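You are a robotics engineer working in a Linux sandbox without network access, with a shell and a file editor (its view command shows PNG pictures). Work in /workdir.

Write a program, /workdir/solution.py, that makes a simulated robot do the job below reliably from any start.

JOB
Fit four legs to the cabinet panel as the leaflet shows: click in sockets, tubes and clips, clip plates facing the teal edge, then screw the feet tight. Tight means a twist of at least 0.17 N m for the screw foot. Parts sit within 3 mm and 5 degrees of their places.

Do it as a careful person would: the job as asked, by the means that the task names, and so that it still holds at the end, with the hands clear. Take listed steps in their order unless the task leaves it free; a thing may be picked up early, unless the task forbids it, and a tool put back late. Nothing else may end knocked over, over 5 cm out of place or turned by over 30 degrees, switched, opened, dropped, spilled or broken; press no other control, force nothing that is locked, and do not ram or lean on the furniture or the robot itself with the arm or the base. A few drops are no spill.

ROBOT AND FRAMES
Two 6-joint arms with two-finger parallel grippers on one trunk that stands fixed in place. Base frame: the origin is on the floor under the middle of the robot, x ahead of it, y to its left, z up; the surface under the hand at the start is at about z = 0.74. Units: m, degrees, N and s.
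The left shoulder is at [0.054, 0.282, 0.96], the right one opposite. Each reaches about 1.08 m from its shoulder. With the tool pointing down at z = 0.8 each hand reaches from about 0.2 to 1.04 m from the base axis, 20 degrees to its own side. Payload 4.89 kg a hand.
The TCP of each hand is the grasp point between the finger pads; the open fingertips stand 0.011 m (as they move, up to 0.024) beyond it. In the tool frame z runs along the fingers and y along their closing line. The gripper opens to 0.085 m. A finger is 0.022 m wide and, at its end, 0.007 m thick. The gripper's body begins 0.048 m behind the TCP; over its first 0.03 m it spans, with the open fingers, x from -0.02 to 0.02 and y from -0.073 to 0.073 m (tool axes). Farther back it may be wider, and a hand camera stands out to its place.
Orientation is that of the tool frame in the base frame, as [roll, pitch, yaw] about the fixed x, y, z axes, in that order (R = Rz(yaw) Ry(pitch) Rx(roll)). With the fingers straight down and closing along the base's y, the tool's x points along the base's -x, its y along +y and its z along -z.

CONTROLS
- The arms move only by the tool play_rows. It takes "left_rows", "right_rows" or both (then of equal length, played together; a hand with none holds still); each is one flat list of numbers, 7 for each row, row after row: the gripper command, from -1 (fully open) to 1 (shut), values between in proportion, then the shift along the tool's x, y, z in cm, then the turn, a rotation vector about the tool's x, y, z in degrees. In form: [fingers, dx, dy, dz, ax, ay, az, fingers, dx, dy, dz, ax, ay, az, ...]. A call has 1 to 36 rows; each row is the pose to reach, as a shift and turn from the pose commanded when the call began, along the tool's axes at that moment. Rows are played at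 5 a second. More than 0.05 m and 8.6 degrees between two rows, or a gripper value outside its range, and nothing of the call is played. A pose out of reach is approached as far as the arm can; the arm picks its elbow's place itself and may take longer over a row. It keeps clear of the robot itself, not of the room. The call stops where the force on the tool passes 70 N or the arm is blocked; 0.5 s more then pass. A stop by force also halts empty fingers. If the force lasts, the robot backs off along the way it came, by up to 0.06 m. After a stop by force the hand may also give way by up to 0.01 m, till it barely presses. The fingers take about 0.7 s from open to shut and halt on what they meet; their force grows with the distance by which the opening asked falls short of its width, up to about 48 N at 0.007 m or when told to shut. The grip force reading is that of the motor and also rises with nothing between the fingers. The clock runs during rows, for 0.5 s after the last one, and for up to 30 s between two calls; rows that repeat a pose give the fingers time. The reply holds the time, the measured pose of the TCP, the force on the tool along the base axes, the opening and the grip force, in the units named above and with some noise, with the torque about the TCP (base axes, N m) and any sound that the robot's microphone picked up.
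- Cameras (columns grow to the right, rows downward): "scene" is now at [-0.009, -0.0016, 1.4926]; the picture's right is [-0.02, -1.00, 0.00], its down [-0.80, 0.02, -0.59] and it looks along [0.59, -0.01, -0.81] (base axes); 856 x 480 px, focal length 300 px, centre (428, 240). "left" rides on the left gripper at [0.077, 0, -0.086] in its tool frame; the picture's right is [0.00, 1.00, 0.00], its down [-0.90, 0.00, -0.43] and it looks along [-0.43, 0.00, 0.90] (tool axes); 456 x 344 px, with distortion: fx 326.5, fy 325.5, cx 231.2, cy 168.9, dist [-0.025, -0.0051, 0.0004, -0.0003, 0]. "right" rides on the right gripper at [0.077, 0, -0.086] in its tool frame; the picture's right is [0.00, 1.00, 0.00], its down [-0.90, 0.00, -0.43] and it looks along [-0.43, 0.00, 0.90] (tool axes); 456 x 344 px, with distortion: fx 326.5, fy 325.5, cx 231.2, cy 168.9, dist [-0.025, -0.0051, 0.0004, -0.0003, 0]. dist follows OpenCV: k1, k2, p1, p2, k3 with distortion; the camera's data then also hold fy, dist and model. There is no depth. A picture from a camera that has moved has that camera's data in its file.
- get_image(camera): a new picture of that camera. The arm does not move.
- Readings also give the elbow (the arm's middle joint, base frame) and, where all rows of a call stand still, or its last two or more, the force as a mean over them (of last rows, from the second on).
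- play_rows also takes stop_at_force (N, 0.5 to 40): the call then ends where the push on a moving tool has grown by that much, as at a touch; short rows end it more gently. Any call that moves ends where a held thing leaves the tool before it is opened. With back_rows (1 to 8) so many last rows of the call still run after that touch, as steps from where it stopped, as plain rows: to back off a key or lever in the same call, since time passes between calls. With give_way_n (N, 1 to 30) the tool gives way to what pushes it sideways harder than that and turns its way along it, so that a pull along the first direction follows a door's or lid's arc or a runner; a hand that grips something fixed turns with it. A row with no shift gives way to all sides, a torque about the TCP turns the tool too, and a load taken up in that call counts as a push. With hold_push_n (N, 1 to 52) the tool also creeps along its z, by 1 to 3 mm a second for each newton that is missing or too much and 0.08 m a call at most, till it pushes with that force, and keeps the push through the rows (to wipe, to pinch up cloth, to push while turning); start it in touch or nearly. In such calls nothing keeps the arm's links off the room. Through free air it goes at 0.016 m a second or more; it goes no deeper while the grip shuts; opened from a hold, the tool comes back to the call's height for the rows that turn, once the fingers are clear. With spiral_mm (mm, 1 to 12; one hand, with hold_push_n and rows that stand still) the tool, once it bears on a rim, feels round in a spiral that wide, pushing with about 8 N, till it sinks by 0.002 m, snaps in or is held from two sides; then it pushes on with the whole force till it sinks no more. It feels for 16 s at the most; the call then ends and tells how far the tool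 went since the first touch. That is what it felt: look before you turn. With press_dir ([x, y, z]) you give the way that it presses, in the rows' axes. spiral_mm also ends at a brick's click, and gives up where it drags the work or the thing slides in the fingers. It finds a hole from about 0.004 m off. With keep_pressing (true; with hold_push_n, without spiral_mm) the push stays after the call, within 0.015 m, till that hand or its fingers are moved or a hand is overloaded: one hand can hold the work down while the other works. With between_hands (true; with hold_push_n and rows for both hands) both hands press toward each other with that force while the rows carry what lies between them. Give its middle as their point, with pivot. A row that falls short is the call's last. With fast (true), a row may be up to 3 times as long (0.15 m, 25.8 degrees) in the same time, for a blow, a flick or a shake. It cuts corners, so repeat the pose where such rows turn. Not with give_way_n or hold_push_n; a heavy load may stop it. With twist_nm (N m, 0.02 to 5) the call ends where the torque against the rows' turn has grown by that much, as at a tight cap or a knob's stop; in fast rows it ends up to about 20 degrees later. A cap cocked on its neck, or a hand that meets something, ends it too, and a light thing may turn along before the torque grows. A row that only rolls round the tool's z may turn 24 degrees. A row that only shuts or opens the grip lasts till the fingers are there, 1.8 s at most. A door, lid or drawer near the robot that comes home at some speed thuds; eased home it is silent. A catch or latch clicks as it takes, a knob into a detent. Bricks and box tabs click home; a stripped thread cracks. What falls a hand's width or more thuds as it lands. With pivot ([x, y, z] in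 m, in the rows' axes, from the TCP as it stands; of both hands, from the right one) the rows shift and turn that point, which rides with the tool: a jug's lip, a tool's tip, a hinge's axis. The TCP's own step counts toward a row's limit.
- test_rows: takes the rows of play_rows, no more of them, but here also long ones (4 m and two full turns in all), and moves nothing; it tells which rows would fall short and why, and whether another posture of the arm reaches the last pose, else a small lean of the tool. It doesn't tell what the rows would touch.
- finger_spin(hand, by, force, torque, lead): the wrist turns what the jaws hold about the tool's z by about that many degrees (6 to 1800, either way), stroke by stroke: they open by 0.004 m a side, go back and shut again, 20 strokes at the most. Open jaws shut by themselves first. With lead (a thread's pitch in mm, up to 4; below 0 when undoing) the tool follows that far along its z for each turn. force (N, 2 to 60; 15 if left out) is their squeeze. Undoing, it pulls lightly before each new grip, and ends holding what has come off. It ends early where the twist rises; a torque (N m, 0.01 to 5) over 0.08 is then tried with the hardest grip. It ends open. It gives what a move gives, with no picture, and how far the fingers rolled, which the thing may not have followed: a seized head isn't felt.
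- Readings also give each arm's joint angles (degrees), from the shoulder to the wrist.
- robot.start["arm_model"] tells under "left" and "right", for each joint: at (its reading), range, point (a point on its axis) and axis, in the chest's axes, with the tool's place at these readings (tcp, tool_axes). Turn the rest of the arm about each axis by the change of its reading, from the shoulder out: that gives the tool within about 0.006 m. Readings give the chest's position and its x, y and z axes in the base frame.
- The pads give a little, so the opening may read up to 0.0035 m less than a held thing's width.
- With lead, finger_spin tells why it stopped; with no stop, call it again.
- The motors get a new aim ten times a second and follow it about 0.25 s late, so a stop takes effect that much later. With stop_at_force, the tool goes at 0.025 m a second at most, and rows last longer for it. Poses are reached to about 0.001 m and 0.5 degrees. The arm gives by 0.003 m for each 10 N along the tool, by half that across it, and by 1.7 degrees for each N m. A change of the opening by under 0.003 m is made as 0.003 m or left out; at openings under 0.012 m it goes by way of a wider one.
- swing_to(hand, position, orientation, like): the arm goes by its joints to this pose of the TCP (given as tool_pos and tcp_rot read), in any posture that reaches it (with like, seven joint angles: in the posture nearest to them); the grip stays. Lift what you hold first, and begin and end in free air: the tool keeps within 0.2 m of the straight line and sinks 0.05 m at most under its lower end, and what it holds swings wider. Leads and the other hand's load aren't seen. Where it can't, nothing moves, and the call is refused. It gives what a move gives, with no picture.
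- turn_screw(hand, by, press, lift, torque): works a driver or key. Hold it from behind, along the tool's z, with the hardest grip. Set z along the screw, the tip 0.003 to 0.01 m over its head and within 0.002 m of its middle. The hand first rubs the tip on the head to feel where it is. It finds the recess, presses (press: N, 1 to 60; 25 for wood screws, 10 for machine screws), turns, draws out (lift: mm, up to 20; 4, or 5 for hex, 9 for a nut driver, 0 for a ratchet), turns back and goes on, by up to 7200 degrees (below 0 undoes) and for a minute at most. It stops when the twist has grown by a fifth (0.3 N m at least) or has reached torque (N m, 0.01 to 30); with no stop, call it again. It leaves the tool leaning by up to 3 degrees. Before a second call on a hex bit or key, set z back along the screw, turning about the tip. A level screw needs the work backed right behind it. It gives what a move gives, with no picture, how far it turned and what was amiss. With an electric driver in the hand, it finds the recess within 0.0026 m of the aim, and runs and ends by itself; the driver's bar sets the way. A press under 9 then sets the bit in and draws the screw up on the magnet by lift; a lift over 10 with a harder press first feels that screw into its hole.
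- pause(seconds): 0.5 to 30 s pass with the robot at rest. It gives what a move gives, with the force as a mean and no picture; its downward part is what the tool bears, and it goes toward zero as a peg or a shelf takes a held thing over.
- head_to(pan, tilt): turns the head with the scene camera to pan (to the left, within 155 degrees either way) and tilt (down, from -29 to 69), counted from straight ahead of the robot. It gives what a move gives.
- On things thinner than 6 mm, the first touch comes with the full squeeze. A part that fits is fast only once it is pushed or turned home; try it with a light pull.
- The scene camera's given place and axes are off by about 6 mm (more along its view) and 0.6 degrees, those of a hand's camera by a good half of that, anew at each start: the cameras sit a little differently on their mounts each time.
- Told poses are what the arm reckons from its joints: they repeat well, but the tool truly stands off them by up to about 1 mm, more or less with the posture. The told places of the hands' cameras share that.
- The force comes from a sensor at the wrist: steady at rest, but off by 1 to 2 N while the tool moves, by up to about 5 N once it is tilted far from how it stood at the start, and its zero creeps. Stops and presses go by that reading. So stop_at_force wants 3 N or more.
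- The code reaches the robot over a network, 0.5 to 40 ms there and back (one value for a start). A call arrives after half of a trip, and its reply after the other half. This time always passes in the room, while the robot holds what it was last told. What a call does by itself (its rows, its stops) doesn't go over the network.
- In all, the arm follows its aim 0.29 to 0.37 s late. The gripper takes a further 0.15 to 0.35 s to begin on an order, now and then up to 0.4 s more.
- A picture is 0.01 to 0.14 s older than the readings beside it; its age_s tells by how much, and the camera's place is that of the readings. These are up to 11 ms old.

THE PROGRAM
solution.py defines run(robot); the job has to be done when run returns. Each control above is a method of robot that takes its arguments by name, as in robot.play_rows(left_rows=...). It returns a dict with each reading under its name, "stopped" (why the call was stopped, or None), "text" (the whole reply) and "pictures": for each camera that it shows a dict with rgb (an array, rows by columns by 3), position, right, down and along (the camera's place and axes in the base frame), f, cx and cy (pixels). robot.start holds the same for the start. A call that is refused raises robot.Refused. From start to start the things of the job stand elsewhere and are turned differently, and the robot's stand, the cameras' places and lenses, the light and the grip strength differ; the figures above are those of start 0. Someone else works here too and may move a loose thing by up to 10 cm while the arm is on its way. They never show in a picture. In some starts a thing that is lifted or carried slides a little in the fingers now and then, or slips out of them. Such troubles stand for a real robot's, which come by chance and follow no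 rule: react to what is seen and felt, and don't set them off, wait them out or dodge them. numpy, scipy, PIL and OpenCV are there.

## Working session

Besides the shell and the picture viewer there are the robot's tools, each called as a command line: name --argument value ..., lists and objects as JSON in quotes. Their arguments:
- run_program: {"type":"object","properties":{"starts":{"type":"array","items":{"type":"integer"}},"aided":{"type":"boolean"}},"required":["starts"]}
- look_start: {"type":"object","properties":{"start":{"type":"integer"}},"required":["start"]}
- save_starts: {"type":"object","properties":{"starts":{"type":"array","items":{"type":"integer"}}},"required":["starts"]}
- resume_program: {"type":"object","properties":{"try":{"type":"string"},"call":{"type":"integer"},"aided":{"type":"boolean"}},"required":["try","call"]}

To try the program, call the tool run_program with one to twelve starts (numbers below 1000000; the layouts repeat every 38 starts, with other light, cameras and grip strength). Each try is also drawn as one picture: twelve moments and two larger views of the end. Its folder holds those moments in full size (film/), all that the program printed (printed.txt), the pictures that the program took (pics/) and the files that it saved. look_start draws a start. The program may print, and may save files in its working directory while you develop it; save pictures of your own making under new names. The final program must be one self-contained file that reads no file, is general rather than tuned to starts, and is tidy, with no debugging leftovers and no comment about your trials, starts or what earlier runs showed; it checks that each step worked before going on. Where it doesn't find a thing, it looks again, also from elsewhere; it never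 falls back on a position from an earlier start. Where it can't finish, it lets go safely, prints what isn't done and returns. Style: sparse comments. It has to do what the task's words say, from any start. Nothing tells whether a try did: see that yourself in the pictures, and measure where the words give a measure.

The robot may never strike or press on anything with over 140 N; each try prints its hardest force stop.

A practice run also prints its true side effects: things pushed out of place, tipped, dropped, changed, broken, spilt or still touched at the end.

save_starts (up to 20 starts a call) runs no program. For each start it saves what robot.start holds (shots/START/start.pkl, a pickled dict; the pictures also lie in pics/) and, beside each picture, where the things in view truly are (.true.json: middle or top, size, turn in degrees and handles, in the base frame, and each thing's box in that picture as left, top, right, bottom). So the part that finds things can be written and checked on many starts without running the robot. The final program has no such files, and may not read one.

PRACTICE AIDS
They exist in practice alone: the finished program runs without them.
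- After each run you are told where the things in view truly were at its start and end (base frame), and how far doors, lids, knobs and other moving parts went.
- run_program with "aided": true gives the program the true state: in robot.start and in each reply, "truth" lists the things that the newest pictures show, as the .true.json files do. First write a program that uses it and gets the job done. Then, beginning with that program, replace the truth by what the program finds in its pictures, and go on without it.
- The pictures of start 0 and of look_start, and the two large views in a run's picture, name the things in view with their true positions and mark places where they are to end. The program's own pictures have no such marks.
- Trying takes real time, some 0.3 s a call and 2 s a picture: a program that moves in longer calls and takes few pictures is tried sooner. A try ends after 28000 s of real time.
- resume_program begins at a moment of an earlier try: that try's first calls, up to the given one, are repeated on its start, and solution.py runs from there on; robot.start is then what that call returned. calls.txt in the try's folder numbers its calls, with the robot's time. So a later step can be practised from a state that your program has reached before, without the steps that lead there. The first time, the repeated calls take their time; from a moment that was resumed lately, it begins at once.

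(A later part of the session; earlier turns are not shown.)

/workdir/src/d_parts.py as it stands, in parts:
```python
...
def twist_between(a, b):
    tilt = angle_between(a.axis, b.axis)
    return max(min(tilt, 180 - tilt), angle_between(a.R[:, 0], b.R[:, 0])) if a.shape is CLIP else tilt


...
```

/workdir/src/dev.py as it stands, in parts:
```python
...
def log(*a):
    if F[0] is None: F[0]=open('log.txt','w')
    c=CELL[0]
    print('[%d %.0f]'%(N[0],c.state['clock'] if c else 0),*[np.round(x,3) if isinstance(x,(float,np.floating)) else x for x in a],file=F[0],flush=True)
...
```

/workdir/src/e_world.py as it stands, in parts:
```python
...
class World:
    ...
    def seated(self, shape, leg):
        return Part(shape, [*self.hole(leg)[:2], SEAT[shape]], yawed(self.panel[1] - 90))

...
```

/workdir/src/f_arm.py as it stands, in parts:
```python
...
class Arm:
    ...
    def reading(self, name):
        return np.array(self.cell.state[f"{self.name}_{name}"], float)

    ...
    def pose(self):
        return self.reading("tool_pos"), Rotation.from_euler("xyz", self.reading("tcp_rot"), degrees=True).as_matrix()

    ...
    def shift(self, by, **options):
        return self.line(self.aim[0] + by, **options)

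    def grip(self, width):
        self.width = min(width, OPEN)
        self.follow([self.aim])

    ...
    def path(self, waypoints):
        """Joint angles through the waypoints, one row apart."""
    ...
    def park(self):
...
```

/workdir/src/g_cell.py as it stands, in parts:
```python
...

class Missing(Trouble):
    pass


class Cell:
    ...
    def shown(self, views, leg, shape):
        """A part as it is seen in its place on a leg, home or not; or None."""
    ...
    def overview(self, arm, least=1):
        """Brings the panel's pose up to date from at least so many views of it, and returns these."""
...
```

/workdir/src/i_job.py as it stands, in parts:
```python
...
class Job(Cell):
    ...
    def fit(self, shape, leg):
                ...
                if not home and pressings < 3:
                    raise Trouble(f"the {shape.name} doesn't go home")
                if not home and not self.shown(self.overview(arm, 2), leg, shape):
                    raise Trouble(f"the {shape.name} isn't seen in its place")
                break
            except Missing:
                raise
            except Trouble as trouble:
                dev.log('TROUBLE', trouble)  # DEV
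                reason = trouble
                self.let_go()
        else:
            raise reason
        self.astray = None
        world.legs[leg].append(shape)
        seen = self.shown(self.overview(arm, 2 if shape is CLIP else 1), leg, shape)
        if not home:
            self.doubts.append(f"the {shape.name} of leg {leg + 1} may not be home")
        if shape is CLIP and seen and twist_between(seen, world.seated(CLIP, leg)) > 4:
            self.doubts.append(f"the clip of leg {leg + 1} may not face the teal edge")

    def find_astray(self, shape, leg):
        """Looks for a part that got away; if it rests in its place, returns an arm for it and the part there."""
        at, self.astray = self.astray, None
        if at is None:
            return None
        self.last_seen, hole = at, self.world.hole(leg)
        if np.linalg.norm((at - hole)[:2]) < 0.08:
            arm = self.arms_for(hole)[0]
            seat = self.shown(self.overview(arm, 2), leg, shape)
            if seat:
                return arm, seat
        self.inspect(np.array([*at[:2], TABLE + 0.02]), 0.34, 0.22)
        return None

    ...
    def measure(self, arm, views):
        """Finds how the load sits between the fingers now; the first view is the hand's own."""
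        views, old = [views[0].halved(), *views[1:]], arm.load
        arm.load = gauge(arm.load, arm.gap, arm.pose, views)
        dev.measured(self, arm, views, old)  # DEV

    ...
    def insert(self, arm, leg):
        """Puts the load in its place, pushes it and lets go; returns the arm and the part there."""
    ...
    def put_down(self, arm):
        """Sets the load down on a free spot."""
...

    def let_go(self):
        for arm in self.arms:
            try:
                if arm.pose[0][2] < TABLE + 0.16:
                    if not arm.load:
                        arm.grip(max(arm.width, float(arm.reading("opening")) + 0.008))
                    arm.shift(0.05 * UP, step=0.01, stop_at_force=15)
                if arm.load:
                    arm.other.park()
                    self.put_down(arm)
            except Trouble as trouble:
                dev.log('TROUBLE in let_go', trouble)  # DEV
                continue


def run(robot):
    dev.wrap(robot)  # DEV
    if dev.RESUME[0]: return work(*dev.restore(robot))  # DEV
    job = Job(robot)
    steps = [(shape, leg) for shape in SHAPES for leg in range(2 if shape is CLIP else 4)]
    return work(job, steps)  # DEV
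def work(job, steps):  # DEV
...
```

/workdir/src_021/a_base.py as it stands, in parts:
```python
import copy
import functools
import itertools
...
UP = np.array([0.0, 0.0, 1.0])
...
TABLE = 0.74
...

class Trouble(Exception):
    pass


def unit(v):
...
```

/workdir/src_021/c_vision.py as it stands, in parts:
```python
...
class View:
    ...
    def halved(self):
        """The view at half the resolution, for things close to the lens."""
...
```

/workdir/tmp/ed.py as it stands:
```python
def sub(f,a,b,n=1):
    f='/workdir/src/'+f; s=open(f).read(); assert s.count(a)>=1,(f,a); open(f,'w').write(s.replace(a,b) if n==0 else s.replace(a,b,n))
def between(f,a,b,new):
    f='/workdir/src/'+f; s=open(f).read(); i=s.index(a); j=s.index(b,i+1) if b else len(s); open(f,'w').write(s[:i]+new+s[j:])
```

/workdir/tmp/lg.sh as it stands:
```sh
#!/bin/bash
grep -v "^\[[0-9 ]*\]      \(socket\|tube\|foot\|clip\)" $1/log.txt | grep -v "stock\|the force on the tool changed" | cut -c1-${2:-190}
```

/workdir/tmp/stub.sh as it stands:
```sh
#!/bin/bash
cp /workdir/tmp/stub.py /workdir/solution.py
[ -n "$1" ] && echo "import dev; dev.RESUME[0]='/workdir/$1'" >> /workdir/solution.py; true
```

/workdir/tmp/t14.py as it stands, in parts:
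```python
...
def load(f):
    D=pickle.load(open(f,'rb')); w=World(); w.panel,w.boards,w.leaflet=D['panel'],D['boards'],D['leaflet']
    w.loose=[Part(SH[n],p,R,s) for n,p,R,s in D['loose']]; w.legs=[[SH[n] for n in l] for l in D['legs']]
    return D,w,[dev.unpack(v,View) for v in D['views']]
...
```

```bash
cd /workdir && cat > tmp/t16.py <<'E'
from t14 import *
for f in sorted(glob.glob(sys.argv[1])):
    D=pickle.load(open(f,'rb'))
    n,p,R,_=D['old'][0]
    if n=='clip': print(f[5:],R[:,0].round(2),R[:,2].round(2),p.round(4))
E
python tmp/t16.py 'runs/02[12]*/held_*.pkl'
```

```text
021_start0/held_0403.pkl [-1. -0.  0.] [-0. -0. -1.] [-0.     0.     0.017]
021_start0/held_0442.pkl [-0.97  0.26  0.  ] [ 0.  0. -1.] [-0.     0.     0.017]
021_start6/held_0344.pkl [1. 0. 0.] [ 0.    0.01 -1.  ] [0.    0.    0.016]
021_start6/held_0384.pkl [-1.  0. -0.] [ 0.  0. -1.] [-0.     0.     0.017]
022_start0/held_0371.pkl [-1. -0.  0.] [-0. -0. -1.] [0.    0.    0.017]
022_start0/held_0409.pkl [-1. -0. -0.] [ 0.  0. -1.] [-0.     0.     0.017]
022_start13/held_0349.pkl [-1. -0. -0.] [ 0.  0. -1.] [-0.     0.     0.017]
022_start13/held_0386.pkl [ 1. -0. -0.] [-0.  0. -1.] [0.    0.    0.017]
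022_start20/held_0355.pkl [-1.  0.  0.] [-0.  0. -1.] [0.    0.    0.017]
022_start20/held_0386.pkl [ 1. -0.  0.] [ 0.  0. -1.] [-0.     0.     0.018]
022_start6/held_0382.pkl [ 1. -0. -0.] [-0.  0. -1.] [0.    0.    0.017]
022_start6/held_0447.pkl [-1.  0. -0.] [ 0. -0. -1.] [-0.     0.     0.017]
```

```bash
cd /workdir && python - <<'E'
import sys; sys.path.insert(0,'tmp')
from ed import *
between('i_job.py','''        seen = self.shown(self.overview(arm, 2 if shape is CLIP else 1), leg, shape)''','''    def find_astray''','''        if not home:
            self.doubts.append(f"the {shape.name} of leg {leg + 1} may not be home")
        with contextlib.suppress(Trouble):
            seen = self.shown(self.overview(arm, 2 if shape is CLIP else 1), leg, shape)
            if shape is CLIP and seen and twist_between(seen, world.seated(CLIP, leg)) > 4.5:
                self.doubts.append(f"the clip of leg {leg + 1} may not face the teal edge")

''')
sub('a_base.py','import copy\n','import contextlib\nimport copy\n')
sub('i_job.py','''        views, old = [views[0].halved(), *views[1:]], arm.load
''','''        old = arm.load  # DEV
        views = [views[0].halved(), *views[1:]]
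''')
between('i_job.py','''    def let_go(self):''','''def run(robot)''','''    def let_go(self):
        for arm in self.arms:
            with contextlib.suppress(Trouble):
                if arm.pose[0][2] < TABLE + 0.16:
                    if not arm.load:
                        arm.grip(max(arm.width, float(arm.reading("opening")) + 0.008))
                    arm.shift(0.05 * UP, step=0.01, stop_at_force=15)
                if arm.load:
                    arm.other.park()
                    self.put_down(arm)


''')
sub('a_base.py','''class Trouble(Exception):
    pass
''','''class Trouble(Exception):
    """A step didn't work."""
    def __init__(self, text): import dev; dev.log('RAISE', text); super().__init__(text)  # DEV
''')
sub('g_cell.py','''class Missing(Trouble):
    pass
''','''class Missing(Trouble):
    """A part is nowhere to be found."""
''')
sub('i_job.py','''                dev.log('TROUBLE', trouble)  # DEV
''','')
E
cat > tmp/build.py <<'E'
import re
out='"""Fits four legs to the cabinet panel: sockets, tubes, clips at the teal edge, then the screw feet."""\n'
for n in 'a_base b_shapes c_vision d_parts e_world f_arm g_cell h_grips i_job'.split():
    t=''.join(l for l in open(f'/workdir/src/{n}.py') if not l.rstrip().endswith('# DEV')).strip('\n')
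    out+=t+'\n\n\n'
out=out.rstrip('\n')+'\n'
open('/workdir/tmp/final.py','w').write(out)
compile(out,'final','exec')
print(len(out.splitlines()),'lines; dev refs:',len(re.findall(r'\bdev\b',out)),'max width',max(map(len,out.splitlines())))
E
python tmp/build.py; python -m pyflakes tmp/final.py 2>&1 | head; tmp/stub.sh; cat solution.py
cat > tmp/sm.sh <<'E'
#!/bin/bash
# compact per-step summary of runs
for d in "$@"; do echo "== $d $(tail -1 $d/log.txt | cut -d']' -f1)]"; grep -h "STEP\|touch \|nudge\|SPIRAL\| push \| rim \| press \|RAISE\|handover\|proud\|SLID\|search\|shown clip\|BLOCKED\|NO PICK" $d/log.txt | sed 's/^\[[0-9 ]*\] *//' | awk '/STEP/{printf "|%s%s:",substr($2,1,1),$3;next} /touch/{next} /nudge/{printf " n";next} /handover/{printf " H";next} /SLID/{printf " sl";next} /search/{printf " S";next} /proud/{gsub(/[\[\]]/," ");printf " %.1f",$4;next} /shown clip/{printf " y%.1f",$NF;next} /push/{if($NF=="True")printf " *";next} /press/{printf " P%s%s",$2,($NF=="True"?"*":"");next} /rim/{next} /RAISE/{printf " <%s>",substr($0,11,34);next} {printf " %s",substr($0,1,8)}'; echo; done
E
chmod +x tmp/sm.sh; tmp/sm.sh runs/022_start13
```

```text
1839 lines; dev refs: 0 max width 137
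python3.13: No module named pyflakes
import sys
sys.path.insert(0,'/workdir/src')
from i_job import *
== runs/022_start13 [631 1137]
|s0: *|s1: *|s2: n *|s3: *|t0: sl H sl n *|t1: H *|t2: H *|t3: H *|c0: P30* y-0.1|c1: n P30* y-1.9|f0: 0.1|f1: 0.1|f2: H H 0.2|f3: -0.4
```

run_program --starts '[1,2,3,4,5,7,8,9]' --aided true

```text
start 1: the program ran to its end; ended at 1175 s after 645 calls; force stops 0; side effects: none; picture: runs/024_start1/film.png
truly, at the start (base frame, m): cabinet bottom panel middle [0.475, -0.05, 0.749], turned -90.0 degrees; leg socket middle [0.331, 0.191, 0.771], turned -27.0 degrees; leg tube middle [0.562, 0.139, 0.77], turned 142.0 degrees; screw foot middle [0.692, 0.201, 0.761], turned 127.0 degrees; plinth clip middle [0.471, 0.324, 0.761], turned -68.0 degrees; leg socket middle [0.41, -0.507, 0.759], turned 124.0 degrees; leg tube middle [0.456, -0.577, 0.758], turned 48.0 degrees; screw foot middle [0.485, -0.25, 0.773], turned 162.0 degrees; plinth clip middle [0.489, -0.445, 0.761], turned -90.0 degrees; leg socket middle [0.38, 0.43, 0.766], turned -70.0 degrees; leg tube middle [0.49, 0.255, 0.79], turned -90.0 degrees; screw foot middle [0.575, 0.32, 0.775], turned -90.0 degrees; leg socket middle [0.405, -0.42, 0.773], turned -90.0 degrees; leg tube middle [0.461, -0.354, 0.77], turned -10.0 degrees; screw foot middle [0.606, -0.488, 0.773], turned -155.0 degrees; parts board middle [0.475, -0.37, 0.758], turned -90.0 degrees
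truly, at the end (base frame, m): cabinet bottom panel middle [0.476, -0.049, 0.749], turned -90.0 degrees; leg socket middle [0.407, 0.056, 0.765], turned -20.0 degrees; leg tube middle [0.552, 0.056, 0.801], turned 174.0 degrees; screw foot middle [0.552, 0.056, 0.838], turned 134.0 degrees; plinth clip middle [0.402, 0.056, 0.806], turned -90.0 degrees; leg socket middle [0.407, -0.154, 0.765], turned 136.0 degrees; leg tube middle [0.552, -0.154, 0.801], turned 169.0 degrees; screw foot middle [0.407, 0.056, 0.838], turned 180.0 degrees; plinth clip middle [0.401, -0.154, 0.806], turned -91.0 degrees; leg socket middle [0.552, 0.056, 0.765], turned -104.0 degrees; leg tube middle [0.407, 0.056, 0.801], turned -91.0 degrees; screw foot middle [0.407, -0.154, 0.838], turned -148.0 degrees; leg socket middle [0.552, -0.154, 0.765], turned -82.0 degrees; leg tube middle [0.407, -0.154, 0.801], turned -96.0 degrees; screw foot middle [0.552, -0.154, 0.838], turned -74.0 degrees
All four legs are fitted and their feet are tight.

start 2: the program ran to its end; ended at 1243 s after 700 calls; force stops 0; side effects: none; picture: runs/024_start2/film.png
truly, at the start (base frame, m): cabinet bottom panel middle [0.466, 0.028, 0.749], turned 7.0 degrees; leg socket middle [0.339, 0.243, 0.771], turned 25.0 degrees; leg tube middle [0.612, 0.448, 0.769], turned 18.0 degrees; screw foot middle [0.499, 0.251, 0.773], turned -122.0 degrees; plinth clip middle [0.493, 0.439, 0.761], turned 81.0 degrees; leg socket middle [0.403, -0.175, 0.766], turned -156.0 degrees; leg tube middle [0.294, -0.346, 0.758], turned -161.0 degrees; screw foot middle [0.61, -0.259, 0.773], turned 156.0 degrees; plinth clip middle [0.51, -0.434, 0.761], turned -178.0 degrees; leg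 socket middle [0.405, 0.37, 0.773], turned -90.0 degrees; leg tube middle [0.5, 0.362, 0.77], turned -107.0 degrees; screw foot middle [0.575, 0.37, 0.775], turned -90.0 degrees; leg socket middle [0.405, -0.382, 0.773], turned -87.0 degrees; leg tube middle [0.487, -0.313, 0.79], turned -87.0 degrees; screw foot middle [0.576, -0.528, 0.761], turned -83.0 degrees; parts board middle [0.472, -0.328, 0.758], turned -87.0 degrees
truly, at the end (base frame, m): cabinet bottom panel middle [0.465, 0.028, 0.749], turned 7.0 degrees; leg socket middle [0.577, -0.028, 0.765], turned 43.0 degrees; leg tube middle [0.351, 0.091, 0.801], turned -117.0 degrees; screw foot middle [0.577, -0.028, 0.838], turned -114.0 degrees; plinth clip middle [0.369, -0.059, 0.806], turned 7.0 degrees; leg socket middle [0.351, 0.091, 0.765], turned 46.0 degrees; leg tube middle [0.577, -0.028, 0.801], turned -80.0 degrees; screw foot middle [0.368, -0.053, 0.838], turned 161.0 degrees; plinth clip middle [0.578, -0.034, 0.806], turned 6.0 degrees; leg socket middle [0.368, -0.053, 0.765], turned -102.0 degrees; leg tube middle [0.56, 0.116, 0.801], turned 125.0 degrees; screw foot middle [0.56, 0.116, 0.838], turned -126.0 degrees; leg socket middle [0.56, 0.116, 0.765], turned -94.0 degrees; leg tube middle [0.368, -0.053, 0.801], turned -27.0 degrees; screw foot middle [0.351, 0.091, 0.838], turned 87.0 degrees
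All four legs are fitted and their feet are tight.

start 3: the program ran to its end; ended at 1112 s after 663 calls; force stops 0; side effects: none; picture: runs/024_start3/film.png
truly, at the start (base frame, m): cabinet bottom panel middle [0.499, 0.035, 0.749], turned -91.0 degrees; leg socket middle [0.317, 0.343, 0.759], turned -119.0 degrees; leg tube middle [0.626, 0.59, 0.758], turned 56.0 degrees; screw foot middle [0.382, 0.249, 0.773], turned 176.0 degrees; plinth clip middle [0.49, 0.441, 0.761], turned -92.0 degrees; leg socket middle [0.408, -0.233, 0.773], turned -88.0 degrees; leg tube middle [0.342, -0.288, 0.77], turned 133.0 degrees; screw foot middle [0.496, -0.171, 0.773], turned 5.0 degrees; plinth clip middle [0.519, -0.367, 0.761], turned 167.0 degrees; leg socket middle [0.405, 0.419, 0.773], turned -92.0 degrees; leg tube middle [0.462, 0.346, 0.77], turned 74.0 degrees; screw foot middle [0.575, 0.414, 0.775], turned -92.0 degrees; leg socket middle [0.411, -0.333, 0.773], turned -88.0 degrees; leg tube middle [0.519, -0.256, 0.77], turned -91.0 degrees; screw foot middle [0.581, -0.327, 0.775], turned -88.0 degrees; parts board middle [0.474, 0.367, 0.758], turned -92.0 degrees
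truly, at the end (base frame, m): cabinet bottom panel middle [0.502, 0.035, 0.749], turned -91.0 degrees; leg socket middle [0.434, 0.141, 0.765], turned -118.0 degrees; leg tube middle [0.434, 0.141, 0.801], turned 58.0 degrees; screw foot middle [0.431, -0.069, 0.838], turned -174.0 degrees; plinth clip middle [0.428, 0.141, 0.806], turned -90.0 degrees; leg socket middle [0.431, -0.069, 0.765], turned -98.0 degrees; leg tube middle [0.579, 0.139, 0.801], turned 170.0 degrees; screw foot middle [0.576, -0.071, 0.838], turned 16.0 degrees; plinth clip middle [0.426, -0.069, 0.806], turned -90.0 degrees; leg socket middle [0.576, -0.071, 0.765], turned -92.0 degrees; leg tube middle [0.431, -0.069, 0.801], turned 65.0 degrees; screw foot middle [0.434, 0.141, 0.838], turned -115.0 degrees; leg socket middle [0.579, 0.139, 0.765], turned -92.0 degrees; leg tube middle [0.576, -0.071, 0.801], turned -156.0 degrees; screw foot middle [0.579, 0.139, 0.838], turned -6.0 degrees
All four legs are fitted and their feet are tight.

start 4: the program ran to its end; ended at 1290 s after 735 calls; force stops 0; side effects: none; picture: runs/024_start4/film.png
truly, at the start (base frame, m): cabinet bottom panel middle [0.497, 0.031, 0.749], turned 168.0 degrees; leg socket middle [0.475, 0.217, 0.765], turned -2.0 degrees; leg tube middle [0.547, 0.249, 0.77], turned -120.0 degrees; screw foot middle [0.37, 0.333, 0.761], turned -33.0 degrees; plinth clip middle [0.539, 0.445, 0.761], turned -90.0 degrees; leg socket middle [0.391, -0.2, 0.771], turned -30.0 degrees; leg tube middle [0.504, -0.199, 0.77], turned 69.0 degrees; screw foot middle [0.626, -0.219, 0.775], turned -90.0 degrees; plinth clip middle [0.542, -0.345, 0.761], turned -90.0 degrees; leg socket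 middle [0.455, 0.42, 0.773], turned -90.0 degrees; leg tube middle [0.549, 0.378, 0.77], turned -140.0 degrees; screw foot middle [0.612, 0.488, 0.773], turned 119.0 degrees; leg socket middle [0.457, -0.32, 0.773], turned -90.0 degrees; leg tube middle [0.542, -0.255, 0.79], turned -90.0 degrees; screw foot middle [0.634, -0.464, 0.761], turned -8.0 degrees; parts board middle [0.525, 0.37, 0.758], turned -90.0 degrees
truly, at the end (base frame, m): cabinet bottom panel middle [0.496, 0.031, 0.749], turned 168.0 degrees; leg socket middle [0.613, 0.077, 0.765], turned -8.0 degrees; leg tube middle [0.378, -0.023, 0.801], turned 130.0 degrees; screw foot middle [0.613, 0.077, 0.838], turned -8.0 degrees; plinth clip middle [0.614, 0.083, 0.806], turned 168.0 degrees; leg socket middle [0.378, -0.023, 0.765], turned -2.0 degrees; leg tube middle [0.583, -0.065, 0.801], turned -125.0 degrees; screw foot middle [0.407, 0.119, 0.838], turned -50.0 degrees; plinth clip middle [0.408, 0.125, 0.806], turned 165.0 degrees; leg socket middle [0.583, -0.065, 0.765], turned -153.0 degrees; leg tube middle [0.407, 0.119, 0.801], turned -157.0 degrees; screw foot middle [0.378, -0.023, 0.838], turned 96.0 degrees; leg socket middle [0.407, 0.119, 0.765], turned -74.0 degrees; leg tube middle [0.613, 0.077, 0.801], turned -88.0 degrees; screw foot middle [0.583, -0.065, 0.838], turned -123.0 degrees
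All four legs are fitted and their feet are tight.

start 5: the program ran to its end; ended at 1118 s after 895 calls; force stops 0; side effects: lg tube0 on the floor; picture: runs/024_start5/film.png
truly, at the start (base frame, m): cabinet bottom panel middle [0.496, 0.094, 0.749], turned 14.0 degrees; leg socket middle [0.357, 0.507, 0.759], turned -3.0 degrees; leg tube middle [0.624, 0.537, 0.77], turned -171.0 degrees; screw foot middle [0.665, 0.363, 0.773], turned 54.0 degrees; plinth clip middle [0.544, 0.514, 0.761], turned 44.0 degrees; leg socket middle [0.396, -0.174, 0.771], turned 92.0 degrees; leg tube middle [0.634, -0.421, 0.759], turned 71.0 degrees; screw foot middle [0.579, -0.368, 0.757], turned 84.0 degrees; plinth clip middle [0.541, -0.291, 0.761], turned -87.0 degrees; leg socket middle [0.459, 0.476, 0.773], turned -93.0 degrees; leg tube middle [0.544, 0.422, 0.77], turned 104.0 degrees; screw foot middle [0.628, 0.466, 0.775], turned -93.0 degrees; leg socket middle [0.429, -0.39, 0.766], turned 90.0 degrees; leg tube middle [0.514, -0.188, 0.77], turned 67.0 degrees; screw foot middle [0.742, -0.24, 0.761], turned -143.0 degrees; parts board middle [0.523, -0.217, 0.758], turned -87.0 degrees
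truly, at the end (base frame, m): cabinet bottom panel middle [0.497, 0.095, 0.749], turned 14.0 degrees; leg socket middle [0.377, 0.143, 0.765], turned -26.0 degrees; screw foot middle [0.665, 0.363, 0.773], turned 54.0 degrees; plinth clip middle [0.544, 0.514, 0.761], turned 44.0 degrees; leg socket middle [0.616, 0.053, 0.765], turned 67.0 degrees; leg tube middle [0.616, 0.053, 0.801], turned 113.0 degrees; screw foot middle [0.579, -0.368, 0.757], turned 84.0 degrees; plinth clip middle [0.541, -0.291, 0.761], turned -87.0 degrees; leg socket middle [0.412, 0.002, 0.765], turned -97.0 degrees; leg tube middle [0.581, 0.194, 0.801], turned 178.0 degrees; screw foot middle [0.628, 0.466, 0.775], turned -93.0 degrees; leg socket middle [0.581, 0.194, 0.765], turned 117.0 degrees; leg tube middle [0.412, 0.002, 0.801], turned -150.0 degrees; screw foot middle [0.742, -0.24, 0.761], turned -143.0 degrees
Stopped: no tube is to be found.
Not done: tube of leg 4, clip of leg 1, clip of leg 2, foot of leg 1, foot of leg 2, foot of leg 3, foot of leg 4

start 7: the program ran to its end; ended at 1176 s after 781 calls; force stops 0; side effects: none; picture: runs/024_start7/film.png
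truly, at the start (base frame, m): cabinet bottom panel middle [0.423, -0.049, 0.749], turned 1.0 degrees; leg socket middle [0.357, 0.274, 0.771], turned 20.0 degrees; leg tube middle [0.399, 0.095, 0.757], turned -103.0 degrees; screw foot middle [0.584, 0.421, 0.757], turned -150.0 degrees; plinth clip middle [0.504, 0.357, 0.761], turned 2.0 degrees; leg socket middle [0.318, -0.369, 0.759], turned -7.0 degrees; leg tube middle [0.339, -0.275, 0.77], turned -174.0 degrees; screw foot middle [0.565, -0.227, 0.761], turned 67.0 degrees; plinth clip middle [0.516, -0.453, 0.761], turned 0.0 degrees; leg socket middle [0.387, 0.435, 0.766], turned -160.0 degrees; leg tube middle [0.487, 0.256, 0.79], turned -93.0 degrees; screw foot middle [0.576, 0.316, 0.775], turned -93.0 degrees; leg socket middle [0.422, -0.529, 0.766], turned -26.0 degrees; leg tube middle [0.501, -0.349, 0.77], turned 31.0 degrees; screw foot middle [0.575, -0.42, 0.775], turned -90.0 degrees; parts board middle [0.473, 0.272, 0.758], turned -93.0 degrees
truly, at the end (base frame, m): cabinet bottom panel middle [0.426, -0.048, 0.749], turned 0.0 degrees; leg socket middle [0.321, -0.117, 0.765], turned 74.0 degrees; leg tube middle [0.321, -0.117, 0.801], turned -69.0 degrees; screw foot middle [0.584, 0.421, 0.757], turned -150.0 degrees; plinth clip middle [0.321, -0.123, 0.806], turned 1.0 degrees; leg socket middle [0.32, 0.028, 0.765], turned -1.0 degrees; leg tube middle [0.32, 0.028, 0.801], turned -90.0 degrees; screw foot middle [0.565, -0.227, 0.761], turned 67.0 degrees; plinth clip middle [0.516, -0.453, 0.761], turned 0.0 degrees; leg socket middle [0.531, -0.116, 0.765], turned -30.0 degrees; leg tube middle [0.531, -0.116, 0.801], turned -93.0 degrees; screw foot middle [0.576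, 0.316, 0.775], turned -93.0 degrees; leg socket middle [0.53, 0.029, 0.765], turned -142.0 degrees; leg tube middle [0.53, 0.029, 0.801], turned -145.0 degrees; screw foot middle [0.575, -0.42, 0.775], turned -90.0 degrees
Stopped: the fingers don't get hold of the clip.
Not done: clip of leg 2, foot of leg 1, foot of leg 2, foot of leg 3, foot of leg 4

start 8: the program ran to its end; ended at 1088 s after 598 calls; force stops 0; side effects: none; picture: runs/024_start8/film.png
truly, at the start (base frame, m): cabinet bottom panel middle [0.525, -0.05, 0.749], turned -90.0 degrees; leg socket middle [0.378, 0.149, 0.759], turned -84.0 degrees; leg tube middle [0.389, 0.235, 0.77], turned 0.0 degrees; screw foot middle [0.533, 0.161, 0.773], turned 177.0 degrees; plinth clip middle [0.537, 0.356, 0.761], turned -88.0 degrees; leg socket middle [0.378, -0.345, 0.771], turned 157.0 degrees; leg tube middle [0.441, -0.247, 0.77], turned -14.0 degrees; screw foot middle [0.526, -0.284, 0.773], turned -128.0 degrees; plinth clip middle [0.566, -0.482, 0.761], turned 100.0 degrees; leg socket middle [0.492, 0.443, 0.766], turned -117.0 degrees; leg tube middle [0.541, 0.266, 0.79], turned -88.0 degrees; screw foot middle [0.624, 0.334, 0.775], turned -88.0 degrees; leg socket middle [0.456, -0.423, 0.773], turned -86.0 degrees; leg tube middle [0.536, -0.352, 0.79], turned -86.0 degrees; screw foot middle [0.625, -0.411, 0.775], turned -86.0 degrees; parts board middle [0.526, 0.28, 0.758], turned -88.0 degrees
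truly, at the end (base frame, m): cabinet bottom panel middle [0.527, -0.049, 0.749], turned -90.0 degrees; leg socket middle [0.458, 0.055, 0.765], turned -79.0 degrees; leg tube middle [0.603, -0.154, 0.801], turned 168.0 degrees; screw foot middle [0.458, 0.055, 0.838], turned 176.0 degrees; plinth clip middle [0.452, -0.155, 0.806], turned -90.0 degrees; leg socket middle [0.458, -0.155, 0.765], turned 156.0 degrees; leg tube middle [0.603, 0.056, 0.801], turned -180.0 degrees; screw foot middle [0.458, -0.155, 0.838], turned -90.0 degrees; plinth clip middle [0.452, 0.055, 0.806], turned -90.0 degrees; leg socket middle [0.603, 0.056, 0.765], turned -19.0 degrees; leg tube middle [0.458, 0.055, 0.801], turned -102.0 degrees; screw foot middle [0.603, 0.056, 0.838], turned -96.0 degrees; leg socket middle [0.603, -0.154, 0.765], turned -100.0 degrees; leg tube middle [0.458, -0.155, 0.801], turned -83.0 degrees; screw foot middle [0.603, -0.154, 0.838], turned -22.0 degrees
All four legs are fitted and their feet are tight.

start 9: the program ran to its end; ended at 1180 s after 667 calls; force stops 0; side effects: none; picture: runs/024_start9/film.png
truly, at the start (base frame, m): cabinet bottom panel middle [0.525, 0.05, 0.749], turned -90.0 degrees; leg socket middle [0.405, 0.508, 0.759], turned 173.0 degrees; leg tube middle [0.521, 0.25, 0.77], turned -142.0 degrees; screw foot middle [0.372, 0.296, 0.761], turned -60.0 degrees; plinth clip middle [0.528, 0.494, 0.761], turned -9.0 degrees; leg socket middle [0.472, -0.119, 0.765], turned -122.0 degrees; leg tube middle [0.599, -0.144, 0.77], turned -146.0 degrees; screw foot middle [0.769, -0.24, 0.761], turned -145.0 degrees; plinth clip middle [0.539, -0.345, 0.761], turned -90.0 degrees; leg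 socket middle [0.452, 0.423, 0.773], turned -88.0 degrees; leg tube middle [0.503, 0.359, 0.77], turned 75.0 degrees; screw foot middle [0.569, 0.416, 0.773], turned 8.0 degrees; leg socket middle [0.455, -0.32, 0.773], turned -90.0 degrees; leg tube middle [0.554, -0.273, 0.77], turned 65.0 degrees; screw foot middle [0.625, -0.32, 0.775], turned -90.0 degrees; parts board middle [0.525, -0.27, 0.758], turned -90.0 degrees
truly, at the end (base frame, m): cabinet bottom panel middle [0.527, 0.053, 0.749], turned -90.0 degrees; leg socket middle [0.458, -0.052, 0.765], turned 159.0 degrees; leg tube middle [0.458, 0.158, 0.801], turned 134.0 degrees; screw foot middle [0.458, 0.158, 0.838], turned -57.0 degrees; plinth clip middle [0.452, 0.158, 0.806], turned -89.0 degrees; leg socket middle [0.458, 0.158, 0.765], turned 64.0 degrees; leg tube middle [0.458, -0.052, 0.801], turned -80.0 degrees; screw foot middle [0.603, 0.159, 0.838], turned 111.0 degrees; plinth clip middle [0.453, -0.052, 0.806], turned -91.0 degrees; leg socket middle [0.603, 0.159, 0.765], turned -127.0 degrees; leg tube middle [0.603, 0.159, 0.801], turned 61.0 degrees; screw foot middle [0.458, -0.052, 0.838], turned 16.0 degrees; leg socket middle [0.603, -0.051, 0.765], turned 21.0 degrees; leg tube middle [0.603, -0.051, 0.801], turned 42.0 degrees; screw foot middle [0.603, -0.051, 0.838], turned -77.0 degrees
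All four legs are fitted and their feet are tight.
```

```bash
cd /workdir; tmp/sm.sh runs/024_start* | cut -c1-900
```

```text
== runs/024_start1 [643 1170]
|s0: *|s1: *|s2: n *|s3: H sl *|t0: *|t1: H *|t2: H *|t3: H *|c0: * y-0.0|c1: P30* y0.0|f0: -0.1|f1: 0.1|f2: -0.3|f3: <foot can't be handed over> H -0.1
== runs/024_start2 [698 1238]
|s0: n *|s1: *|s2: *|s3: H *|t0: *|t1: <tube slipped out of the left hand> H *|t2: H *|t3: H *|c0: <fingers don't get hold of the clip> P30* y-0.3|c1: sl P30* y-0.7|f0: -0.4|f1: 0.1|f2: 0.0|f3: H -0.2
== runs/024_start3 [661 1106]
|s0: n *|s1: *|s2: n *|s3: n *|t0: H *|t1: H *|t2: H *|t3: H *|c0: P30 P42* y-0.4|c1: P30* y0.5|f0: -0.3|f1: -0.2|f2: 0.2|f3: 0.0
== runs/024_start4 [733 1284]
|s0: <socket can't be brought to its pla> H <socket slipped out of the right ha> *|s1: n *|s2: n *|s3: *|t0: *|t1: H *|t2: <fingers don't get hold of the tube> H *|t3: H *|c0: P30* y-1.0|c1: sl P30* y-2.8|f0: -0.3|f1: 0.0|f2: -0.3|f3: H -0.6
== runs/024_start5 [893 1105]
|s0: *|s1: n *|s2: sl H *|s3: <socket can't be brought to its pla> <socket slipped out of the left han> *|t0: <tube isn't seen where it lay> H *|t1: H *|t2: <tube slipped out of the left hand> H *|t3: S S S S S S S S S S S S S S S S S S S S S S S S S S S S S S S S S S S S S <ube is to be found>
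== runs/024_start7 [777 1170]
|s0: sl P30*|s1: H *|s2: <socket isn't where it lay> <socket isn't where it lay> <socket isn't where it lay> <socket isn't where it lay> <socket isn't where it lay> <socket isn't where it lay> <socket isn't where it lay> <socket isn't where it lay> <socket isn't where it lay> H n *|s3: S S <fingers don't get hold of the sock> P30*|t0: H *|t1: *|t2: H *|t3: H *|c0: * y-0.2|c1: BLOCKED  <fingers don't get hold of the clip> BLOCKED  <fingers don't get hold of the clip> BLOCKED  <fingers don't get hold of the clip> BLOCKED  <fingers don't get hold of the clip> BLOCKED  <fingers don't get hold of the clip> BLOCKED  <fingers don't get hold of the clip> BLOCKED  <fingers don't get hold of the clip> BLOCKED  <fingers don't get hold of the clip> BLOCKED  <fingers don't get hold of the clip> BLOCKED  <fingers don't get hold of the clip> BLOCKED  <fingers don't get hold of the clip> BLOCKED  <finge
== runs/024_start8 [596 1082]
|s0: *|s1: *|s2: *|s3: H *|t0: *|t1: *|t2: H *|t3: H *|c0: P30* y1.0|c1: * y0.1|f0: -0.4|f1: -0.3|f2: -0.4|f3: -0.3
== runs/024_start9 [665 1175]
|s0: H n *|s1: n *|s2: n *|s3: *|t0: H *|t1: H *|t2: H *|t3: H *|c0: P30* y0.2|c1: P30* y-0.4|f0: 0.0|f1: -0.2|f2: 0.0|f3: <foot can't be handed over> H -0.2
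```

```bash
cd /workdir && tmp/lg.sh runs/024_start7 200 | grep -v test_rows | awk '/STEP clip 1/,0' | grep -v "RAISE\|call stopped" | head -24; echo; tmp/lg.sh runs/024_start7 200 | grep -v test_rows | awk '/STEP socket 2/,/STEP tube 0/' | grep -v "RAISE\|call stopped" | head -44; ls runs/024_start7 | grep moved
```

```text
[561 858] STEP clip 1
[571 877] pick right clip [ 516. -447.  760.] tilt 1 score 0.14 | clip err [ 0.3  0.2 -1. ] tilt 0 cost 13.849 lean 0.0 w 0.047 tilt 1.119
[572 877]    fresh clip [ 516. -447.  760.] tilt 1 score 0.17 | clip err [ 0.2  0.1 -0.8] tilt 0 there 0.132
[574 880]    BLOCKED [0.    0.    0.014]
[587 901] pick right clip [ 516. -447.  761.] tilt 0 score 0.16 | clip err [-0.2  0.3 -0.4] tilt 0 cost 13.219 lean 0.0 w 0.047 tilt 0.003
[588 901]    fresh clip [ 516. -447.  761.] tilt 0 score 0.15 | clip err [-0.1  0.7  0.2] tilt 0 there 0.083
[590 904]    BLOCKED [ 0.    -0.     0.013]
[602 921] pick right clip [ 516. -447.  761.] tilt 2 score 0.12 | clip err [0.1 0.6 0.2] tilt 0 cost 13.284 lean 0.0 w 0.047 tilt 1.549
[603 921]    fresh clip [ 516. -447.  761.] tilt 0 score 0.13 | clip err [-0.2  0.9 -0. ] tilt 0 there 0.081
[605 924]    BLOCKED [-0.    -0.     0.013]
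[617 941] pick right clip [ 516. -447.  762.] tilt 0 score 0.11 | clip err [-0.   0.7  0.6] tilt 0 cost 15.278 lean 30.0 w 0.047 tilt 29.999
[618 941]    fresh clip [ 516. -447.  761.] tilt 1 score 0.14 | clip err [-0.1  0.9 -0.3] tilt 0 there 0.069
[620 944]    BLOCKED [ 0.    -0.009  0.017]
[633 966] pick right clip [ 516. -447.  761.] tilt 2 score 0.12 | clip err [-0.   0.7  0. ] tilt 0 cost 13.642 lean 0.0 w 0.047 tilt 1.62
[634 966]    fresh clip [ 516. -447.  761.] tilt 1 score 0.15 | clip err [-0.1  0.7  0. ] tilt 0 there 0.119
[636 970]    BLOCKED [-0.    -0.     0.013]
[648 987] pick right clip [ 516. -447.  760.] tilt 0 score 0.16 | clip err [-0.1  0.3 -0.7] tilt 0 cost 15.301 lean 30.0 w 0.047 tilt 29.998
[649 987]    fresh clip [ 516. -447.  761.] tilt 0 score 0.16 | clip err [-0.   0.4 -0.3] tilt 0 there 0.057
[651 990]    BLOCKED [ 0.    -0.009  0.017]
[663 1005] pick right clip [ 516. -447.  760.] tilt 2 score 0.16 | clip err [ 0.1  0.2 -0.7] tilt 0 cost 13.249 lean 0.0 w 0.047 tilt 1.519
[664 1005]    fresh clip [ 516. -447.  760.] tilt 1 score 0.17 | clip err [ 0.1  0.1 -1. ] tilt 0 there 0.127
[666 1009]    BLOCKED [-0.001  0.     0.015]
[679 1029] pick right clip [ 516. -447.  761.] tilt 0 score 0.16 | clip err [ 0.   0.5 -0.3] tilt 0 cost 13.848 lean 0.0 w 0.047 tilt 0.002
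[680 1029]    fresh clip [ 516. -447.  761.] tilt 0 score 0.15 | clip err [-0.1  0.8  0.2] tilt 0 there 0.065

[147 229] STEP socket 2
[155 240] pick right socket [ 422. -528.  766.] tilt 110 score 0.10 | socket err [-0.4  0.7 -0.4] tilt 110 cost 2.586 lean 105.0 w 0.07 tilt 4.845
[156 240]    fresh socket [ 422. -528.  766.] tilt 110 score 0.04 | socket err [-0.3  0.8 -0.4] tilt 110 there -0.13
[166 253] pick right socket [ 422. -528.  765.] tilt 110 score 0.12 | socket err [-0.5  0.6 -0.8] tilt 110 cost 2.601 lean 105.0 w 0.07 tilt 4.549
[167 253]    fresh socket [ 422. -528.  765.] tilt 110 score 0.06 | socket err [-0.4  0.7 -0.8] tilt 110 there -0.117
[177 266] pick right socket [ 422. -528.  765.] tilt 110 score 0.10 | socket err [-0.4  0.6 -0.7] tilt 110 cost 2.605 lean 105.0 w 0.07 tilt 4.947
[178 266]    fresh socket [ 422. -528.  765.] tilt 110 score 0.05 | socket err [-0.3  0.6 -0.6] tilt 110 there -0.123
[188 279] pick right socket [ 422. -528.  765.] tilt 110 score 0.12 | socket err [-0.4  0.7 -0.7] tilt 110 cost 2.602 lean 105.0 w 0.07 tilt 4.827
[189 279]    fresh socket [ 422. -528.  765.] tilt 110 score 0.06 | socket err [-0.3  0.7 -0.7] tilt 110 there -0.13
[199 292] pick right socket [ 422. -529.  766.] tilt 110 score 0.09 | socket err [-0.4  0.5 -0.4] tilt 110 cost 2.602 lean 105.0 w 0.07 tilt 4.695
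[200 292]    fresh socket [ 422. -528.  766.] tilt 110 score 0.04 | socket err [-0.4  0.6 -0.4] tilt 110 there -0.107
[210 306] pick right socket [ 422. -528.  766.] tilt 110 score 0.09 | socket err [-0.3  0.6 -0.2] tilt 110 cost 2.605 lean 105.0 w 0.07 tilt 4.964
[211 306]    fresh socket [ 422. -528.  766.] tilt 110 score 0.05 | socket err [-0.3  0.7 -0.4] tilt 110 there -0.112
[221 318] pick right socket [ 421. -528.  765.] tilt 110 score 0.10 | socket err [-0.5  0.6 -0.8] tilt 110 cost 2.585 lean 105.0 w 0.07 tilt 4.691
[222 318]    fresh socket [ 422. -528.  765.] tilt 110 score 0.05 | socket err [-0.5  0.6 -0.7] tilt 110 there -0.105
[232 332] pick right socket [ 422. -528.  765.] tilt 110 score 0.12 | socket err [-0.3  0.8 -0.9] tilt 110 cost 2.604 lean 105.0 w 0.07 tilt 5.037
[233 332]    fresh socket [ 422. -528.  765.] tilt 110 score 0.05 | socket err [-0.2  0.8 -0.9] tilt 110 there -0.11
[243 345] pick right socket [ 421. -528.  765.] tilt 110 score 0.10 | socket err [-0.5  0.7 -0.7] tilt 110 cost 2.605 lean 105.0 w 0.07 tilt 5.094
[244 345]    fresh socket [ 422. -528.  765.] tilt 110 score 0.05 | socket err [-0.3  0.6 -0.6] tilt 110 there -0.108
[254 357] pick right socket [ 421. -528.  765.] tilt 110 score 0.12 | socket err [-0.6  0.8 -0.8] tilt 110 cost 2.605 lean 105.0 w 0.07 tilt 5.087
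[255 357]    fresh socket [ 422. -528.  765.] tilt 110 score 0.07 | socket err [-0.5  0.7 -0.7] tilt 110 there -0.094
[258 363]    gap 0.055 [ 0.2 -0.5  1.2]
[263 371]    held right 1 socket [462.  -0. 887.] tilt 52 score 0.78 | socket err [ 0.7 -0.3 -0.1] tilt 52  shift [-0.5  0.  -0.3] turn [-0.  -0.   0.1] true shift [ 0.  -0.1  0.3]
[263 371] handover [ 0.471 -0.009  0.889] z [-0.608  0.511 -0.607] [ 0.605 -0.511 -0.611] lean 0.0
[267 377]    held right 2 socket [462.  -1. 887.] tilt 52 score 0.71 | socket err [-0.5 -0.6 -0.2] tilt 52  shift [-0.  -0.1  0.3] turn [ 0.1 -0.1 -0.6] true shift [0.1 0.6 0.2]
[270 383]    gap 0.041 [0.9 1.9 1. ]
[277 394]    held left 1 socket [486.  27. 807.] tilt 1 score 0.73 | socket err [-1.1  0.3  0.3] tilt 0  shift [-1.1  0.  -0.2] turn [ 0.1  0.4 -0. ] true shift [-0.1  0.3  0.1]
[277 394] aim left 2 [-1.332  0.111]
[280 399]    touch [-0.08  -0.789 -3.206] [-0.7 -0.1  0. ] True
[281 401]    nudge [-0.18   0.011 -6.906] [-3.8  2.5 14.8]
[282 404]    push 24 [0.414 0.164 3.789] [-4.8  3.8 23.5] False
[283 407]    call  ['heard: snap']
[283 407]    push 38 [ 0.497  0.081 -3.714] [-8.9  6.  36.1] True
[288 414] legs [0, 1, 2, 3] [0.064 0.055 0.048 0.114] [-0.172  0.239  0.   ] -0.358
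[288 414]    shown socket 2 0.789 bare 0 [-0.91   0.046] yaw -5.089
[288 414] STEP socket 3
[288 414] search socket [0.29  0.394 0.76 ]
[294 420] search socket [ 0.29  -0.266  0.76 ]
[322 461] pick left socket [ 318. -369.  758.] tilt 0 score 0.17 | socket err [ 0.3 -0.  -0.9] tilt 0 cost 1.009 lean 0.0 w 0.054 tilt 0.003
[323 461]    fresh socket [ 318. -369.  759.] tilt 0 score 0.16 | socket err [0.1 0.  0.5] tilt 0 there 0.081
[326 466]    gap 0.0 [-0.2  0.4  0.9]
[346 508] pick right socket [ 318. -369.  758.] tilt 0 score 0.13 | socket err [ 0.2 -0.3 -0.6] tilt 0 cost 0.992 lean 15.0 w 0.054 tilt 15.0
[347 508]    fresh socket [ 318. -369.  759.] tilt 1 score 0.15 | socket err [ 0.2  0.1 -0.2] tilt 0 there 0.108
[350 514]    gap 0.041 [ 0.4 -0.9  0.3]
moved_0156.jpg
moved_0167.jpg
moved_0178.jpg
moved_0189.jpg
moved_0200.jpg
moved_0211.jpg
moved_0222.jpg
moved_0233.jpg
moved_0244.jpg
```

```bash
cd /workdir && tmp/lg.sh runs/024_start5 220 | grep -v "test_rows" | awk '/STEP tube 2/,/STEP tube 3/' | head -30; echo; tmp/lg.sh runs/024_start5 220 | grep -v "test_rows" | awk '/STEP socket 3/,/STEP tube 0/' | head -30
```

```text
[358 560] STEP tube 2
[369 584] pick left tube [540. 421. 770.] tilt 90 score 0.07 | tube err [ 0.5 -0.  -0.1] tilt 90 cost 2.65 lean 90.0 w 0.044 tilt 0.48
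[370 584]    fresh tube [541. 421. 770.] tilt 90 score 0.06 | tube err [ 0.5 -0.1  0.1] tilt 90 there 0.035
[373 589]    gap 0.029 [-0.4  0.2  0.9]
[374 591]    call stopped in row 4 (left hand): the held thing left the tool; the commanded pose is now the measured one []
[375 592] RAISE the tube slipped out of the left hand
[400 664] pick left tube [542. 424. 770.] tilt 90 score 0.05 | tube err [ 0.1 -0.6 -0.3] tilt 90 cost 3.135 lean 90.0 w 0.044 tilt 0.218
[401 664]    fresh tube [542. 425. 770.] tilt 91 score 0.07 | tube err [ 0.  -0.3 -0.1] tilt 90 there 0.162
[404 671]    gap 0.029 [0.1 0.1 1.4]
[409 677]    held left 1 tube [539.   1. 921.] tilt 45 score 0.75 | tube err [ 0.4  0.8 -0.5] tilt 44  shift [-0.5  0.1  0. ] turn [0.  0.3 0.2] true shift [0.5 0.5 0.2]
[409 677] handover [0.54  0.028 0.916] z [-0.001 -0.707 -0.707] [-0.     0.702 -0.712] lean 0.0
[413 682]    held left 2 tube [539.   1. 922.] tilt 44 score 0.83 | tube err [0.4 1.1 0.6] tilt 44  shift [ 0.1 -0.1 -0.2] turn [-0.   0.6 -0.2] true shift [0.5 0.3 1. ]
[416 690]    gap 0.03 [-0.7 -0.8 -1.5]
[423 701]    held right 1 tube [545. 214. 851.] tilt 1 score 0.75 | tube err [-0.7  0.2 -0.9] tilt 0  shift [-0.1  0.  -0.3] turn [-0.1  0.2  0. ] true shift [ 0.5 -0.2 -1.2]
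[423 701] aim right 2 [ 0.09  -0.514]
[426 707]    touch [  0.25    0.443 -19.826] [-0.2  0.   0.9] True
[427 710]    push 24 [0.47  0.506 0.774] [-4.6 -1.9 23.3] False
[428 713]    call  ['heard: snap']
[428 713]    push 38 [-0.74   0.554 -0.226] [-8.3 -7.9 39.3] True
[433 719] legs [0, 1, 2, 3] [0.184 0.164 0.21  0.151] [ 0.238 -0.94   0.   ] 0.426
[433 719]    shown tube 2 0.766 bare 0.589 [ 0.064 -0.2  ] yaw -0.724
[433 719] STEP tube 3

[151 256] STEP socket 3
[159 270] pick left socket [358. 508. 759.] tilt 29 score 0.08 | socket err [0.9 0.6 0.2] tilt 28 cost 1.447 lean 30.0 w 0.054 tilt 1.249
[160 270]    fresh socket [358. 508. 759.] tilt 28 score 0.11 | socket err [0.8 0.6 0.2] tilt 28 there 0.137
[163 275]    gap 0.04 [ 0.2  0.4 -0.2]
[168 282]    held left 1 socket [416. 152. 808.] tilt 1 score 0.76 | socket err [0.7 0.1 0.2] tilt 3  shift [-1.1  0.  -0.9] turn [0.  0.5 0. ] true shift [-0.6  0.1 -0.3]
[168 282] aim left 3 None
[171 286] legs [0, 1, 2, 3] [0.216 0.37  0.13  0.059] [-0.308  0.178  0.   ] -0.02
[174 288]    held left 1 socket [386. 104. 808.] tilt 0 score 0.71 | socket err [ 0.  -1.1 -0.4] tilt 2  shift [-0.  0. -0.] turn [0.  0.2 0. ] true shift [1.  0.3 0.2]
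[174 288] aim left 3 None
[177 291] legs [0, 1, 2, 3] [0.189 0.16  0.113 0.079] [0.07  0.256 0.   ] -0.023
[180 293]    held left 1 socket [386. 103. 806.] tilt 0 score 0.71 | socket err [-0.1 -0.9 -0.5] tilt 2  shift [0.  0.  0.1] turn [-0.   0.2  0. ] true shift [1.1 0.3 0. ]
[180 293] aim left 3 None
[183 296] legs [0, 1, 2, 3] [0.293 0.32  0.113 0.043] [0.375 0.043 0.   ] 0.001
[183 296] RAISE the socket can't be brought to its place
[196 317] pick left socket [343. 539. 759.] tilt 28 score 0.07 | socket err [ 0.4 -0.1  0. ] tilt 28 cost 1.229 lean 30.0 w 0.054 tilt 7.477
[197 317]    fresh socket [343. 539. 759.] tilt 28 score 0.11 | socket err [ 0.5 -0.  -0.1] tilt 28 there 0.153
[200 323]    gap 0.041 [0.  0.  0.9]
[205 330]    held left 1 socket [416. 143. 807.] tilt 0 score 0.74 | socket err [ 0.4 -0.2 -0.9] tilt 0  shift [-0.3  0.1 -0.2] turn [-0.1  0.1 -0. ] true shift [ 0.5  0.3 -0.8]
[205 330] aim left 3 None
[208 334] legs [0, 1, 2, 3] [0.207 0.449 0.206 0.156] [-0.269 -0.11   0.   ] 0.109
[211 336]    held left 1 socket [386. 104. 807.] tilt 0 score 0.67 | socket err [-0.2 -0.4 -0.8] tilt 0  shift [-0.  -0.1  0.1] turn [0.  0.1 0. ] true shift [ 0.7  0.2 -0.4]
[211 336] aim left 3 None
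[214 339] legs [0, 1, 2, 3] [0.061 0.174 0.236 0.124] [ 0.13  -0.054  0.   ] -0.097
[217 341]    held left 1 socket [386. 104. 806.] tilt 0 score 0.68 | socket err [ 0.2 -0.5 -0.6] tilt 0  shift [-0.1  0.   0.1] turn [-0.   0.1  0. ] true shift [ 0.7 -0.  -0.1]
[217 341] aim left 3 None
[219 343]    call stopped in row 5 (left hand): the held thing left the tool; the commanded pose is now the measured one ['heard: thud']
[220 345] RAISE the socket slipped out of the left hand
[236 366] pick right socket [454.  67. 777.] tilt 29 score 0.12 | socket err [ 0.5 -0.3  0.2] tilt 28 cost 0.599 lean 15.0 w 0.054 tilt 14.146
[237 366]    fresh socket [454.  67. 777.] tilt 29 score 0.12 | socket err [ 0.4 -0.5  0.2] tilt 28 there 0.1
[240 372]    gap 0.041 [0.2 0.  0. ]
```

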